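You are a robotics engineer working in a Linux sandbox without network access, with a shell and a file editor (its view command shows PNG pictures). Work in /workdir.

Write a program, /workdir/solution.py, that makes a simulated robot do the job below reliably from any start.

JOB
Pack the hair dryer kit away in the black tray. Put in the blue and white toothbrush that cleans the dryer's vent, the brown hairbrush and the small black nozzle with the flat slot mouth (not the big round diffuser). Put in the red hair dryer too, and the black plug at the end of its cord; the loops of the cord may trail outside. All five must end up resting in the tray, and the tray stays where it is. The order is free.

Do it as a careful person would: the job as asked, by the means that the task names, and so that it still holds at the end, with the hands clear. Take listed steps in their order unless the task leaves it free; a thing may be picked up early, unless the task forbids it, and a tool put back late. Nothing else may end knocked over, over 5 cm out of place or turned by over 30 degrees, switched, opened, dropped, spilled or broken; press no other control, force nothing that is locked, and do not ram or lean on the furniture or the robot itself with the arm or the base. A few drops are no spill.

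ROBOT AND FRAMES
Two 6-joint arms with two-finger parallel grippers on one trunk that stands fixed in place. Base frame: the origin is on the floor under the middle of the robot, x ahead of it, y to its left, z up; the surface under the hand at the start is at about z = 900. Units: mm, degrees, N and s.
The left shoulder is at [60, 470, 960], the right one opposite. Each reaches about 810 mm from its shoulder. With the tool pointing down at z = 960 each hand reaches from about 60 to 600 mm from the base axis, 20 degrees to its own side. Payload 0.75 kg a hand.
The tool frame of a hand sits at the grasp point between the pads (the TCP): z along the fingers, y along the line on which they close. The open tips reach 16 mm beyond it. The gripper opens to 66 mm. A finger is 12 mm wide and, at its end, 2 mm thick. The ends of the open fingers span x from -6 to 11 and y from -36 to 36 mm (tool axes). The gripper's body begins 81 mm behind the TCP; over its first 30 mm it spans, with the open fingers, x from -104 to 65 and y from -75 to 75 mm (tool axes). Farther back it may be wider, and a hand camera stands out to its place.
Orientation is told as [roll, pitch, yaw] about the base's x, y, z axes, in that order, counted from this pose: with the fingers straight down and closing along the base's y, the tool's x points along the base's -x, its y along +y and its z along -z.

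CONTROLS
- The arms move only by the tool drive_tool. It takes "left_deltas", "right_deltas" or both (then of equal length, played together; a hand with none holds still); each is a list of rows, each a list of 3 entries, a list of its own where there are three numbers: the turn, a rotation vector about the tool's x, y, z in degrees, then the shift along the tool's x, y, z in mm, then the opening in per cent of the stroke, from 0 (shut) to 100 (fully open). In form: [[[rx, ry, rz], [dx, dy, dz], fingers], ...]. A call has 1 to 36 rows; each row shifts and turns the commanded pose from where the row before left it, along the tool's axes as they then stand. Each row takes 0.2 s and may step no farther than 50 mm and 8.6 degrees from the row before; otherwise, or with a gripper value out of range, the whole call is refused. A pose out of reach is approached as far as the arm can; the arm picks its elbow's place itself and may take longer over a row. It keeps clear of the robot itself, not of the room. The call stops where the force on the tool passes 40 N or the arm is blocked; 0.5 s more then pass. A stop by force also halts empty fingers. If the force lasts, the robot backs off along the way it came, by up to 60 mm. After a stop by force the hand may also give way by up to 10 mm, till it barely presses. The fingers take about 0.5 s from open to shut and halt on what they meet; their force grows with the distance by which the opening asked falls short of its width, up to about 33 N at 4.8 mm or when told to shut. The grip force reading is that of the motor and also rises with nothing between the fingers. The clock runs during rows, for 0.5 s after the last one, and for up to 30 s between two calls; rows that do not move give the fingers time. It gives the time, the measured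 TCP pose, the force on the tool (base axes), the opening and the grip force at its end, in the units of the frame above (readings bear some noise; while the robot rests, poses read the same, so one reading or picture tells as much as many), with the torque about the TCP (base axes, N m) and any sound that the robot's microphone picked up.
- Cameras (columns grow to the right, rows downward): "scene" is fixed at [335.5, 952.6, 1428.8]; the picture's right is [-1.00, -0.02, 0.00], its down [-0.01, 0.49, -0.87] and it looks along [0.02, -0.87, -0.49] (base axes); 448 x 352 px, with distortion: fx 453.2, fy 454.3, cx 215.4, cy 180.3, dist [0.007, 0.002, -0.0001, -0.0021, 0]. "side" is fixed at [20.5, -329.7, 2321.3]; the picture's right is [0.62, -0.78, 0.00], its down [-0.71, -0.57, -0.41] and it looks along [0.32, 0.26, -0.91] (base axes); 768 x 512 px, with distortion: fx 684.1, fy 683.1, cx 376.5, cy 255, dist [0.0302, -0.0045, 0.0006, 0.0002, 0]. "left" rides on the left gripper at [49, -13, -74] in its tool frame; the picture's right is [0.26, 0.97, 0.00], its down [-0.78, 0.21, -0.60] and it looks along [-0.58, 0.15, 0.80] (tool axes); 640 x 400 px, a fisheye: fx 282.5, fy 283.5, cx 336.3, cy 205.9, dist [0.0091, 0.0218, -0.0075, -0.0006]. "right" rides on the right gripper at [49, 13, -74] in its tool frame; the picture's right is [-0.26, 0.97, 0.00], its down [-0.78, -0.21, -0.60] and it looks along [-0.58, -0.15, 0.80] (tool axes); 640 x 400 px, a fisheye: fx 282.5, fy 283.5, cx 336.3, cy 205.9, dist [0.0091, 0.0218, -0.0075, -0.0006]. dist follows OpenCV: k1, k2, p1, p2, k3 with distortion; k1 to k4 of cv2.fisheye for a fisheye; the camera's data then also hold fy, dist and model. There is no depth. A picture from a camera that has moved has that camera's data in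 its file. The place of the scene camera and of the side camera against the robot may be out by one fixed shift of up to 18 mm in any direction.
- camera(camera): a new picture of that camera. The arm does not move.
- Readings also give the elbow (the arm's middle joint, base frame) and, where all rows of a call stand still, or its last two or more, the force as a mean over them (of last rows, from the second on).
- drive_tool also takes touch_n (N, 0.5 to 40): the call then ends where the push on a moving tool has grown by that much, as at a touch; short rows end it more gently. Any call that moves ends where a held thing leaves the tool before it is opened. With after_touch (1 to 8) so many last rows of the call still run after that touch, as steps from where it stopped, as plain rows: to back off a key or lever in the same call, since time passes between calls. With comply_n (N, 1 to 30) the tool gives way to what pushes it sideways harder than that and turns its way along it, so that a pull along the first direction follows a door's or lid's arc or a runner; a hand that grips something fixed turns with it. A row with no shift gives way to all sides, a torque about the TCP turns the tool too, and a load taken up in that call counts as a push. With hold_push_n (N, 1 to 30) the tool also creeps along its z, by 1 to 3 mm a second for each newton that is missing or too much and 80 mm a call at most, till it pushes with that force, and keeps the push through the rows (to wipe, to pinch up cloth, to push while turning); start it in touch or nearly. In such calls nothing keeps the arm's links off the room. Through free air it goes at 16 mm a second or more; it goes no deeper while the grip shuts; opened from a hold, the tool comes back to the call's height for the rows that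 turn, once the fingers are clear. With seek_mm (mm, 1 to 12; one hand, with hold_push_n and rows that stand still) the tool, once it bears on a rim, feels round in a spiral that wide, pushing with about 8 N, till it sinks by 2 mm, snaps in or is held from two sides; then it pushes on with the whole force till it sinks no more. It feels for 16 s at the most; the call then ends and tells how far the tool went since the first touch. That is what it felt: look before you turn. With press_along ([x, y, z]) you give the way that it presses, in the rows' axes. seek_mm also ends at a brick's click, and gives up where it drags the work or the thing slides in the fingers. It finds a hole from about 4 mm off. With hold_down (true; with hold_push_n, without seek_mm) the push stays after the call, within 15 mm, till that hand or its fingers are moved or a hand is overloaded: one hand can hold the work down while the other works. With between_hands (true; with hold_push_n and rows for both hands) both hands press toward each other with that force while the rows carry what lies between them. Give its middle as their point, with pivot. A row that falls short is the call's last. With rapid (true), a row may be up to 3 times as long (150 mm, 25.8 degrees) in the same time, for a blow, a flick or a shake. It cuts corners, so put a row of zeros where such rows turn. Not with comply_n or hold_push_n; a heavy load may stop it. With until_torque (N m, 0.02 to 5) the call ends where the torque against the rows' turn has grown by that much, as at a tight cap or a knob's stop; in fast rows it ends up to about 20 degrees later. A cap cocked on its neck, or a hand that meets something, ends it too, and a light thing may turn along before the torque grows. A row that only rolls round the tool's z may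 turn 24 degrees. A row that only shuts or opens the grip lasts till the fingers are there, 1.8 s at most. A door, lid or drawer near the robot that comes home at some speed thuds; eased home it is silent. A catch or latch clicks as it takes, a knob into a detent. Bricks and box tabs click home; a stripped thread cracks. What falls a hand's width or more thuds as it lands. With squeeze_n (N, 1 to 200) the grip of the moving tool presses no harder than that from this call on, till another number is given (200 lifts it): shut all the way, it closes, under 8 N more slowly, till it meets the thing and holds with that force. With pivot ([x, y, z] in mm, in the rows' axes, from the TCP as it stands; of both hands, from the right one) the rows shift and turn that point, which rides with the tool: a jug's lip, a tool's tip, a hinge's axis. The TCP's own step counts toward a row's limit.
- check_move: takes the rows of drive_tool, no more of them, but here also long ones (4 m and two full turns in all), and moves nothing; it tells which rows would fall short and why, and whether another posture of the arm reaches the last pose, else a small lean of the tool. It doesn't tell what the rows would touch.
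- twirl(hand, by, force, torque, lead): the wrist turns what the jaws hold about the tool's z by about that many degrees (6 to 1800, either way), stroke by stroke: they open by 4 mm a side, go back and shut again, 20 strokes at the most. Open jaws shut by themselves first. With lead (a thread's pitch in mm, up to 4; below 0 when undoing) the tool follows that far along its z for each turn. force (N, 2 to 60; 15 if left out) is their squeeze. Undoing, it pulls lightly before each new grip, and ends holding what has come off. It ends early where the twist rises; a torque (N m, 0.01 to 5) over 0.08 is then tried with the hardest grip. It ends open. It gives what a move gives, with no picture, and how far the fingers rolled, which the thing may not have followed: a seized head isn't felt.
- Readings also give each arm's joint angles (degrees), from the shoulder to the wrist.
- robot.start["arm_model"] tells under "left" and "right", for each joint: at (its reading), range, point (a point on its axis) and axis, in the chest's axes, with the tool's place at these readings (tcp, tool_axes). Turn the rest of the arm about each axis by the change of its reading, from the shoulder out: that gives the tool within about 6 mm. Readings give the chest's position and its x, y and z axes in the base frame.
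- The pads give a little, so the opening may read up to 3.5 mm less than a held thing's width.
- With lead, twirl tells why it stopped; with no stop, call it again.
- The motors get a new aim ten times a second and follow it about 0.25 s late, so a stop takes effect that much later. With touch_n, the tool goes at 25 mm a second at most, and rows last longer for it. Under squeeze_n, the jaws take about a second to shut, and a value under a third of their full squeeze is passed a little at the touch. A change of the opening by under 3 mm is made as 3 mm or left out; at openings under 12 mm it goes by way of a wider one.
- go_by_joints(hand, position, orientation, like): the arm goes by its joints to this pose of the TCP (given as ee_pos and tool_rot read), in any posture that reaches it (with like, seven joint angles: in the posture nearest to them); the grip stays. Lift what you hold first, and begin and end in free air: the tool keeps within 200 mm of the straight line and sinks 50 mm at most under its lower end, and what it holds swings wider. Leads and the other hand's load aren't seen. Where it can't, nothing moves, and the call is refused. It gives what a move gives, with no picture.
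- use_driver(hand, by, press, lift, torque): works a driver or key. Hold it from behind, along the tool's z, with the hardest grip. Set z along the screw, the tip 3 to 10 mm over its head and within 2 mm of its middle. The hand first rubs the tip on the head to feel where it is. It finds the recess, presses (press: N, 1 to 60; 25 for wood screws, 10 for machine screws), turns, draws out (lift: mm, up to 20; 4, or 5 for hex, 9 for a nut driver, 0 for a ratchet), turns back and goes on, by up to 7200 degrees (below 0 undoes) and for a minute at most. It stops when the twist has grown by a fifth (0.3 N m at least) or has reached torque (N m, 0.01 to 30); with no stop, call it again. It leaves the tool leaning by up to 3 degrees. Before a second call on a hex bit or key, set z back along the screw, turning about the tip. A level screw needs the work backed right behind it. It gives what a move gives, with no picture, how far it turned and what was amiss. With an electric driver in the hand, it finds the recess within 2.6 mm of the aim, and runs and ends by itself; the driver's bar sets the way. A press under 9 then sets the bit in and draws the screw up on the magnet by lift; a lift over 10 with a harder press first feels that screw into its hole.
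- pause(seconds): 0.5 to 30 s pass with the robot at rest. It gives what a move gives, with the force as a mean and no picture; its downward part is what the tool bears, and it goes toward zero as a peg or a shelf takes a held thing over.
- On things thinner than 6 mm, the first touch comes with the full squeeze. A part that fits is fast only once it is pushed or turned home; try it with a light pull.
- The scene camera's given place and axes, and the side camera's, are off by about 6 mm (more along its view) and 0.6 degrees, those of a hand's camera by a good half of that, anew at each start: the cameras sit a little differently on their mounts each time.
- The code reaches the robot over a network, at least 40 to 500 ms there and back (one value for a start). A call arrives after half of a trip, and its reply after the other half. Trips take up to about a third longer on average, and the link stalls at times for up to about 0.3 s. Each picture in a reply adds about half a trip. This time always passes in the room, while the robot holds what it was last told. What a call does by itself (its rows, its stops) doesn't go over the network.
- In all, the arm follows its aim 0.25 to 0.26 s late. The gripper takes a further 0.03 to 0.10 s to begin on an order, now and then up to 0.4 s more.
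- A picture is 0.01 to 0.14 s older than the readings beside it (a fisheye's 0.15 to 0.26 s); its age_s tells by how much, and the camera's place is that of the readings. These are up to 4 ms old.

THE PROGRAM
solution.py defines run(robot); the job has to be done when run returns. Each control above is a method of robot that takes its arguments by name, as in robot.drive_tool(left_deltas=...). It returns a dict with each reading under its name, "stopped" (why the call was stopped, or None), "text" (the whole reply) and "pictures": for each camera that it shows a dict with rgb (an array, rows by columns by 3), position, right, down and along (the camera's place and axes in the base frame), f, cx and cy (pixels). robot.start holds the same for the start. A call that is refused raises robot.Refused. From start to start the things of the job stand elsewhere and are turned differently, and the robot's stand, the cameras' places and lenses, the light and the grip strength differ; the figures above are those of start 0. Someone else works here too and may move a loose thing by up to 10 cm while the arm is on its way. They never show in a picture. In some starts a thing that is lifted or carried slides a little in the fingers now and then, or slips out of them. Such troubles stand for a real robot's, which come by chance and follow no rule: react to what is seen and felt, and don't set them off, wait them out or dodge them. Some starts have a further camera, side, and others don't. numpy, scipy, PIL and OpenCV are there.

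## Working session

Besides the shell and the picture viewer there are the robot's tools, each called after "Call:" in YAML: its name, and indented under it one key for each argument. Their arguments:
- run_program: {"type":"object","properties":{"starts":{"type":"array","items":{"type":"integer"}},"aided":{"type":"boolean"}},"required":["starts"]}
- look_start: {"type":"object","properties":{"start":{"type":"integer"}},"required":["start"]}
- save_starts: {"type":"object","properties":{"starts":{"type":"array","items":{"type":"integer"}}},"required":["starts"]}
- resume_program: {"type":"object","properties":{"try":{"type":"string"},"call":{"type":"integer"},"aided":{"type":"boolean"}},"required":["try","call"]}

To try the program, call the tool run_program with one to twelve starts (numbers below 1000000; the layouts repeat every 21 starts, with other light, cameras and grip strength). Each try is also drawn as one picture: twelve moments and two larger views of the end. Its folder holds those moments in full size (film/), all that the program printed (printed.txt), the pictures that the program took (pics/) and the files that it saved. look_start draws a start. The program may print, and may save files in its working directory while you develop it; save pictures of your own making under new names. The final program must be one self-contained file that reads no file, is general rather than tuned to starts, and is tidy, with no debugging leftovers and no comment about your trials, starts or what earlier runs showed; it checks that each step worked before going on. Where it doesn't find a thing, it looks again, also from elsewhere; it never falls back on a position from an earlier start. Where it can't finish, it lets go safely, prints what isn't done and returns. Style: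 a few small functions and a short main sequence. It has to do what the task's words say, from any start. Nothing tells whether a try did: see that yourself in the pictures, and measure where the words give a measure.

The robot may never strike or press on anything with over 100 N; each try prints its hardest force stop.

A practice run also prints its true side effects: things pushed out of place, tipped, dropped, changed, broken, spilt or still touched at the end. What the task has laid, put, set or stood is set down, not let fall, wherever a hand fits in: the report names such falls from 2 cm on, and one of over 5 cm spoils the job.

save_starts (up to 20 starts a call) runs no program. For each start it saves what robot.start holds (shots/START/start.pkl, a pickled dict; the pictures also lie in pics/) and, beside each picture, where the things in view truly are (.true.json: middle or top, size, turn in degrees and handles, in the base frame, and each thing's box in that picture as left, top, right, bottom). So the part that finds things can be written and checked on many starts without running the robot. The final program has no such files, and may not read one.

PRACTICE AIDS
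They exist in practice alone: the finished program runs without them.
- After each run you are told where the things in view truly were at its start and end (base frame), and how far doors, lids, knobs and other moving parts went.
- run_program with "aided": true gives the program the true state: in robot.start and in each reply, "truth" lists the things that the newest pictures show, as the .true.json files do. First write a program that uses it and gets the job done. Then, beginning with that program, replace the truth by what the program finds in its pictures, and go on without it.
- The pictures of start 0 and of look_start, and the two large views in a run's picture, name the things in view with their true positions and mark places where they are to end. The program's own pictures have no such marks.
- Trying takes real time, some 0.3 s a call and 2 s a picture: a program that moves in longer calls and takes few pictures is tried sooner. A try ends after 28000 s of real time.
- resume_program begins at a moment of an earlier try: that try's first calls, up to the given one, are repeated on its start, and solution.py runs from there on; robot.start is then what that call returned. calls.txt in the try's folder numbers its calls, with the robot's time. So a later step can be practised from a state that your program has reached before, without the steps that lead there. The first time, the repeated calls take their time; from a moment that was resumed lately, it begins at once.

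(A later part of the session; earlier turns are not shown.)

```bash
cd /workdir && sed -n 790,1142p solution.py
```

```text
    If no arm can take the dryer all the way, it is first laid over the rim, where the other arm reaches it."""
    own, rest, plans = Choices(scene, thing, overhang), [], []
    for other in later:
        with suppress(Trouble):
            rest.append(Choices(scene, other))
    extra = arrange([own] + rest, scene.tray)
    for (arm, (grasps, cost)), k in product(own.grasps.items(), np.argsort(own.cost + extra)[:400]):
        goal = own.places[k]
        total = cost + hand_cost(arm, hand_at(goal, grasps, FLOOR), thing.width + 14, own.relief, FLOOR)
        plans.append(Plan(total.min() + own.place_cost[k] + extra[k], thing, arm, grasps[total.argmin()], goal, 0))
    best = plans[0]._replace(cost=np.inf)
    for plan in sorted(plans, key=first)[:40]:
        if plan.cost < best.cost:
            cost, corners = route(plan, scene.grasp_pose(plan), own.relief)
            lift = corners[0][2] - plan.grasp[1] - COUNTER
            best = min(best, plan._replace(cost=plan.cost + cost, lift=lift), key=first)
    if thing is DRYER and best.cost > 30 and not overhang and rim_gap(scene.tray, scene.where[DRYER][:2]) < -50:
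        return plan_move(scene, thing, [], overhang=True)
    if best.cost > UNREACHABLE:
        raise Trouble(f'there is no way to bring the {thing.name} into the tray')
    return best


def plan_push(scene, thing):
    """For a thing with no room for a finger at one side: where to set the shut fingertips there to push it clear.

    Their whole way has to lie on the thing's side of the rim, or they would push the tray."""
    def room(side):
        return relief.room(from_frame(place, footprint(thing) + (0, SHOVE * side)), surface).clip(0, 30).sum()

    place, relief = scene.where[thing], Relief(scene.tray, scene.others(thing))
    surface, pushes = rest_height(scene.tray, place), []
    asides = min(-1, 1, key=room) * np.arange(2, 46, 2)
    ways = np.array(list(product(thing.slides, asides, (0, 180), (0, 15, 30), range(-24, 25, 12))))
    slide, aside = ways[:, :2].T
    under = cv2.blur(profile(thing), (3, 5))[80 + aside // 2, 80 + slide // 2]
    grasps = np.c_[slide, under + 3, ways[:, 2:]]
    poses = backed(hand_at(from_frame(place, np.c_[0 * aside, aside, 0 * aside + place[2]]), grasps, surface), 16)
    cost = 4 * under + np.abs(ways * (.03, .2, 0, .1, .1)).sum(1) + RANDOM.uniform(0, 2 * scene.tries[thing], len(ways))
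    ends = from_frame(place, [np.c_[slide, aside], np.c_[slide, -SHOVE * np.sign(aside)]])
    cost += BLOCKED * ((rim_gap(scene.tray, ends) > 0) != (surface == FLOOR)).any(0)
    for arm in scene.arms:
        total = cost + hand_cost(arm, poses, 0, relief, surface)
        pushes.append(Push(total.min(), thing, arm, grasps[total.argmin()], aside[total.argmin()]))
    return min(pushes, key=first)


def next_move(scene):
    """The plan to push a hemmed-in thing clear, else to pack the first thing that can be carried low, or lowest."""
    todo, plans = [thing for thing in scene.unpacked() if thing in scene.where and scene.tries[thing] < 7], []
    for thing in todo:
        if not free_grasps(scene, thing) and (plan := plan_push(scene, thing)).cost < BLOCKED:
            return plan
    for thing in todo:
        with suppress(Trouble):
            plans.append(plan_move(scene, thing, [other for other in todo if other is not thing]))
            if plans[-1].lift < 47:
                break
    return min(plans, key=lambda plan: plan.lift, default=None)


# ---------------------------------------------------------------- handling

def above(arm, pose):
    """The pose drawn back to the safe height."""
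    return arm.within_reach(backed(pose, max(SAFE - pose[2], 0) / -tool_axes(pose)[2, 2]), 585)


def travel(arm, goal):
    """Takes the empty hand up, over to the goal and down to it."""
    if arm.pose[2] < SAFE - 15:
        arm.move(above(arm, arm.pose), step=20)
    arm.opening = STROKE
    arm.move(above(arm, goal))
    if goal[2] < SAFE:
        arm.move(goal, step=20)


def park(arm):
    pose = np.r_[arm.shoulder[:2] + [230, 60 * arm.side], 1100, 0, 0, 0]
    if np.linalg.norm(arm.pose[:3] - pose[:3]) > 30:
        travel(arm, pose)


def look(arm):
    arm.read(arm.robot.pause(seconds=.5))
    return View(arm, arm.robot.camera(camera=arm.name)['pictures'][arm.name])


def tour(arm, poses, middle=(0, 0)):
    """Views from poses, which are given for the left arm and counted from the middle."""
    views = []
    for pose in np.array(poses) * [1, arm.side, 1, arm.side, 1, arm.side] + [*middle[:2], 0, 0, 0, 0]:
        with suppress(Trouble):
            travel(arm, arm.within_reach(pose, 575))
            views.append(look(arm))
    return views or [look(arm)]


def holds(arm, thing):
    return arm.opening == 0 and .45 < arm.width / thing.width < 1.3


def take(arm, thing, pose):
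    """Comes down round a thing in steps that correct each other, and shuts the fingers on it."""
    arm.opening = thing.opening
    for distance, allowed in (32, 25), (18, 12), (7, 12), (0, 10), (0, 10), (0, 7.5):
        if arm.pose[2] < pose[2] + 1.5:
            break
        if arm.move(backed(pose, distance), step=8) > allowed:
            raise Trouble(f'the fingers met something over the {thing.name}')
    arm.set_fingers(0)
    if not holds(arm, thing):
        raise Trouble(f'the {thing.name} is not in the fingers')


def carry(arm, thing, pose, step):
    arm.move(arm.within_reach(pose), step)
    if not holds(arm, thing):
        raise Trouble(f'the {thing.name} has slipped')


def ground(plan, relief, margin):
    """The greatest height under the held thing and within the margin round it."""
    return relief.height(from_frame(held_at(plan.arm.pose, plan.grasp), footprint(plan.thing)), margin).max()


def bring(plan, relief, spare):
    """Lifts the held thing just clear of what is in its way, carries it over and sets it down.

    A long thing is watched on the way, since a hanging end would push the tray along: the hand goes higher by as much
    as it sinks. If that gets too high (over the free counter: more than the spare height), it has to be taken anew."""
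    def sunk():
        length = np.abs(footprint(thing)[:, 0] - plan.grasp[0]).max()
        return length * abs(np.sin(np.radians(swing(thing, plan.grasp[3], taken, look(arm)))))

    arm, thing, start, extra = plan.arm, plan.thing, plan.arm.pose, 0
    corners, taken = route(plan, start, relief)[1], look(arm) if thing.swings else None
    carry(arm, thing, raised(start, 15), step=8)
    for pose in [corners[0]] + [pose for a, b in pairwise(corners) for pose in arm.path(a, b, 45 if taken else 110)]:
        carry(arm, thing, raised(pose, extra), step=20)
        while taken and (needed := sunk() - 8) > extra + 4:
            if needed > (spare if ground(plan, relief, 22) == COUNTER else 34):
                raise Trouble(f'the {thing.name} hangs too low in the fingers')
            extra = needed
            carry(arm, thing, raised(pose, extra), step=20)
    for height in 21, 11, 5, 1:
        carry(arm, thing, hand_at(plan.goal, plan.grasp, FLOOR + height), step=8)


def let_go(plan, relief):
    """Opens the fingers a little and draws back. A thing that is still in the air is lowered first."""
    arm, thing = plan.arm, plan.thing
    if holds(arm, thing) and (height := arm.pose[2] - plan.grasp[1] - ground(plan, relief, 0)) > 8:
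        with suppress(Trouble):
            arm.move(raised(arm.pose, -height), step=6)
    arm.set_fingers(min(max(arm.width, thing.width) + 14, STROKE))
    arm.move(arm.within_reach(backed(arm.pose, 35)), step=10)


def push(arm, pose, shift):
    """Sets the shut fingertips down at the pose, sweeps them along and lifts them."""
    arm.opening = 0
    try:
        for height, allowed in (45, 25), (30, 12), (18, 8), (10, 8), (4, 12), (0, 12):
            if arm.move(raised(pose, height), step=8) > allowed:
                raise Trouble('the fingertips met something')
        arm.move(raised(pose + np.r_[shift, 0, 0, 0, 0], max(arm.pose[2] - pose[2], 0)), step=4)
    finally:
        arm.move(arm.within_reach(raised(arm.pose, 40)), step=10)


# ---------------------------------------------------------------- the job

# The left hand's poses for looking over the counter, and, counted from the tray's middle, for looking at the tray.
SWEEP = [(250, 380, 1170, 0, 5, 0), (300, 380, 1170, 0, 28, 0), (450, 370, 1120, 0, 32, 0),
         (400, 260, 1120, 90, 0, 0), (330, 150, 1120, -10, 15, 0)]
ROUND_TRAY = [(-170, 20, 1110, -10, 20, 0), (-70, 50, 1090, -75, 12, 0), (-80, 80, 1080, -130, 0, 10),
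              (-40, 130, 1090, -30, 25, 0), (-70, 40, 1090, 50, 0, -10)]
SURVEYS = 6   # how often the whole counter is looked over at the most


class Scene:
    """The arms, and what is known of the tray and the things."""

    def __init__(self, robot):
        self.arms = [Arm(robot, 'left'), Arm(robot, 'right')]
        self.tray = None
        self.where, self.last = {}, {}             # where the things are, and where they were before that
        self.handled, self.packed = set(), set()   # the things touched so far, and those seen in the tray
        self.unchecked = None                      # the move whose result is still to be looked at
        self.tries, self.surveys = Counter(), 0

    def use(self, arm):
        for other in self.arms:
            if other is not arm:
                park(other)
        return arm

    def others(self, thing):
        cord = [(CORD, self.where[PLUG])] if PLUG in self.where and thing not in (PLUG, DRYER) else []
        return cord + [(other, place) for other, place in self.where.items() if other is not thing]

    def grasp_pose(self, plan):
        return hand_at(self.where[plan.thing], plan.grasp, rest_height(self.tray, self.where[plan.thing]))

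    def unpacked(self):
        """The things not seen within the rim. One that has been seen there is allowed a greater error of sight."""
        self.packed = {thing for thing, place in self.where.items() if rim_gap(
            self.tray, from_frame(place, footprint(thing))).min() > -thing.leeway - 9 * (thing in self.packed)}
        return [thing for thing in KIT if thing not in self.packed]

    def forget(self, things):
        """Has these things searched for anew."""
        self.last.update({thing: self.where.pop(thing) for thing in things if thing in self.where})
        self.unchecked = None

    def note(self, thing, sightings):
        """Takes the best sighting for the thing's place, if in doubt the nearest; with no good one, it is lost."""
        before = self.last[thing] = self.where.pop(thing, self.last.get(thing, np.zeros(3)))
        good = []
        for score, place in sightings:
            if thing is NOZZLE:   # it is the same when turned round
                place[2] = before[2] + wrap(2 * (place[2] - before[2])) / 2
            score += .12 * max(1 - apart(place, before) / 100, 0)
            score -= .2 * (thing not in self.handled and rim_gap(self.tray, place[:2]) > 0)
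            if score > thing.enough and not mistaken(thing, place, self.others(thing)):
                good.append((score, place))
        if good:
            self.where[thing] = max(good, key=first)[1]

    def follow(self, thing, views):
        self.note(thing, locate(thing, views, self.tray, self.where[thing], 100))

    def follow_tray(self, views):
        """Fits the tray anew; if it has gone from its place, everything has to be found again."""
        guesses = (self.tray, GATES[3:]), (self.tray, GATES), (spot_tray(views), GATES)
        agreeing, tray = max((fit_tray(views, guess, ERRORS / 1e3, gates) for guess, gates in guesses), key=first)
        if agreeing < AGREEING:
            self.forget(KIT)
            raise Trouble('the tray is not where it was')
        self.tray = tray


def peek(scene, place, turn=0):
    """A view from close over a place, by the nearer hand."""
    arm = scene.use(min(scene.arms, key=lambda arm: np.linalg.norm(place[:2] - arm.shoulder[:2])))
    x, y = place[:2] - arm.shoulder[:2]
    travel(arm, above(arm, np.r_[place[:2], RIM - 10, np.degrees(np.arctan2(y, x)) + turn, 10, 0]))
    return look(arm)


def find(scene, thing, views):
    """Searches the views for a thing; failing that, looks closely where it last was and where it most likely is."""
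    sightings = ranked(search(thing, views, scene.tray, scene.others(thing)))
    scene.note(thing, sightings)
    likely = [place for _, place in sightings if not mistaken(thing, place, scene.others(thing))]
    for place in scene.last[thing], *likely[:1]:
        if thing not in scene.where and place.any():
            scene.note(thing, locate(thing, [peek(scene, place, RANDOM.uniform(-45, 45))], scene.tray, place, 100))


def survey(scene):
    """Looks over the counter with both hands, calibrates them on the tray and finds the things that are missing."""
    scene.surveys += 1
    views = []
    for arm in scene.arms:
        sweep = tour(scene.use(arm), SWEEP)
        place_camera(sweep)
        views += sweep
    tray = spot_tray(views)
    for arm in scene.arms[::-1]:
        views += tour(scene.use(arm), ROUND_TRAY, tray)
    agreeing, tray = fit_tray(views, tray, ERRORS if scene.tray is None else ERRORS / 5)
    if agreeing < AGREEING:
        raise Trouble('the tray is not found')
    scene.tray = tray
    for thing in BY_SIZE:
        if thing not in scene.where:
            find(scene, thing, views)


def inspect(scene):
    """Looks at the tray from all round, at what lies in or by it, and at what was just handled."""
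    arm, handled = scene.use(scene.unchecked.arm), scene.unchecked.thing
    travel(arm, above(arm, arm.pose))
    views = [look(arm)] + tour(arm, ROUND_TRAY[:4], scene.tray)
    scene.follow_tray(views)
    for thing in BY_SIZE:
        if thing in scene.where and (thing is handled or rim_gap(scene.tray, scene.where[thing][:2]) > -50):
            scene.follow(thing, [peek(scene, scene.where[thing])] if thing.black else views)
    scene.unchecked = None


def aim(scene, plan):
    """Looks at a thing from above and from close by; gives the pose for the grasp if it still lies as planned."""
    def confirm():
        scene.follow(thing, [look(arm)])
        if thing not in scene.where or apart(scene.where[thing], planned) > 22:
            raise Trouble(f'the {thing.name} is not where it was')

    thing, arm, planned = plan.thing, scene.use(plan.arm), scene.where[plan.thing]
    scene.tries[thing] += 1
    travel(arm, above(arm, scene.grasp_pose(plan)))
    confirm()
    arm.move(arm.within_reach(backed(scene.grasp_pose(plan), 65), 595), step=20)
    confirm()
    scene.handled.add(thing)
    scene.unchecked = plan
    return scene.grasp_pose(plan)


def pack(scene, plan):
    """Brings a thing into the tray. Whatever happens, the hand lets go low and draws back."""
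    pose, relief = aim(scene, plan), Relief(scene.tray, scene.others(plan.thing))
    try:
        take(plan.arm, plan.thing, pose)
        plan.grasp[1] += plan.arm.pose[2] - pose[2]   # the height at which it is really held
        bring(plan, relief, spare=6 + 8 * scene.tries[plan.thing])
    finally:
        scene.where[plan.thing] = held_at(plan.arm.pose, plan.grasp)
        let_go(plan, relief)


def push_clear(scene, plan):
    """Pushes a thing away from what it lies against."""
    pose = backed(aim(scene, plan), 16)
    across = from_frame((0, 0, scene.where[plan.thing][2]), (0, 1))
    pose[:2] += across * plan.aside
    push(plan.arm, pose, -across * (plan.aside + SHOVE * np.sign(plan.aside)))


def run(robot):
    scene = Scene(robot)
    for _ in range(70):
        try:
            if scene.unchecked:
                inspect(scene)
            elif len(scene.where) < len(KIT) and scene.surveys < SURVEYS:
                survey(scene)
            elif plan := next_move(scene):
                (pack if isinstance(plan, Plan) else push_clear)(scene, plan)
            elif scene.unpacked() and scene.surveys < SURVEYS:
                scene.forget(scene.unpacked())
            else:
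                break
        except (Trouble, robot.Refused) as trouble:
            print(f'Trying again: {trouble}.')
    for arm in scene.arms:
        with suppress(Trouble, robot.Refused):
            park(arm)
    missing = ', '.join(thing.name for thing in scene.unpacked())
    print(f'Not done: not seen in the tray: {missing}.' if missing else 'Done: all five things lie in the tray.')
```

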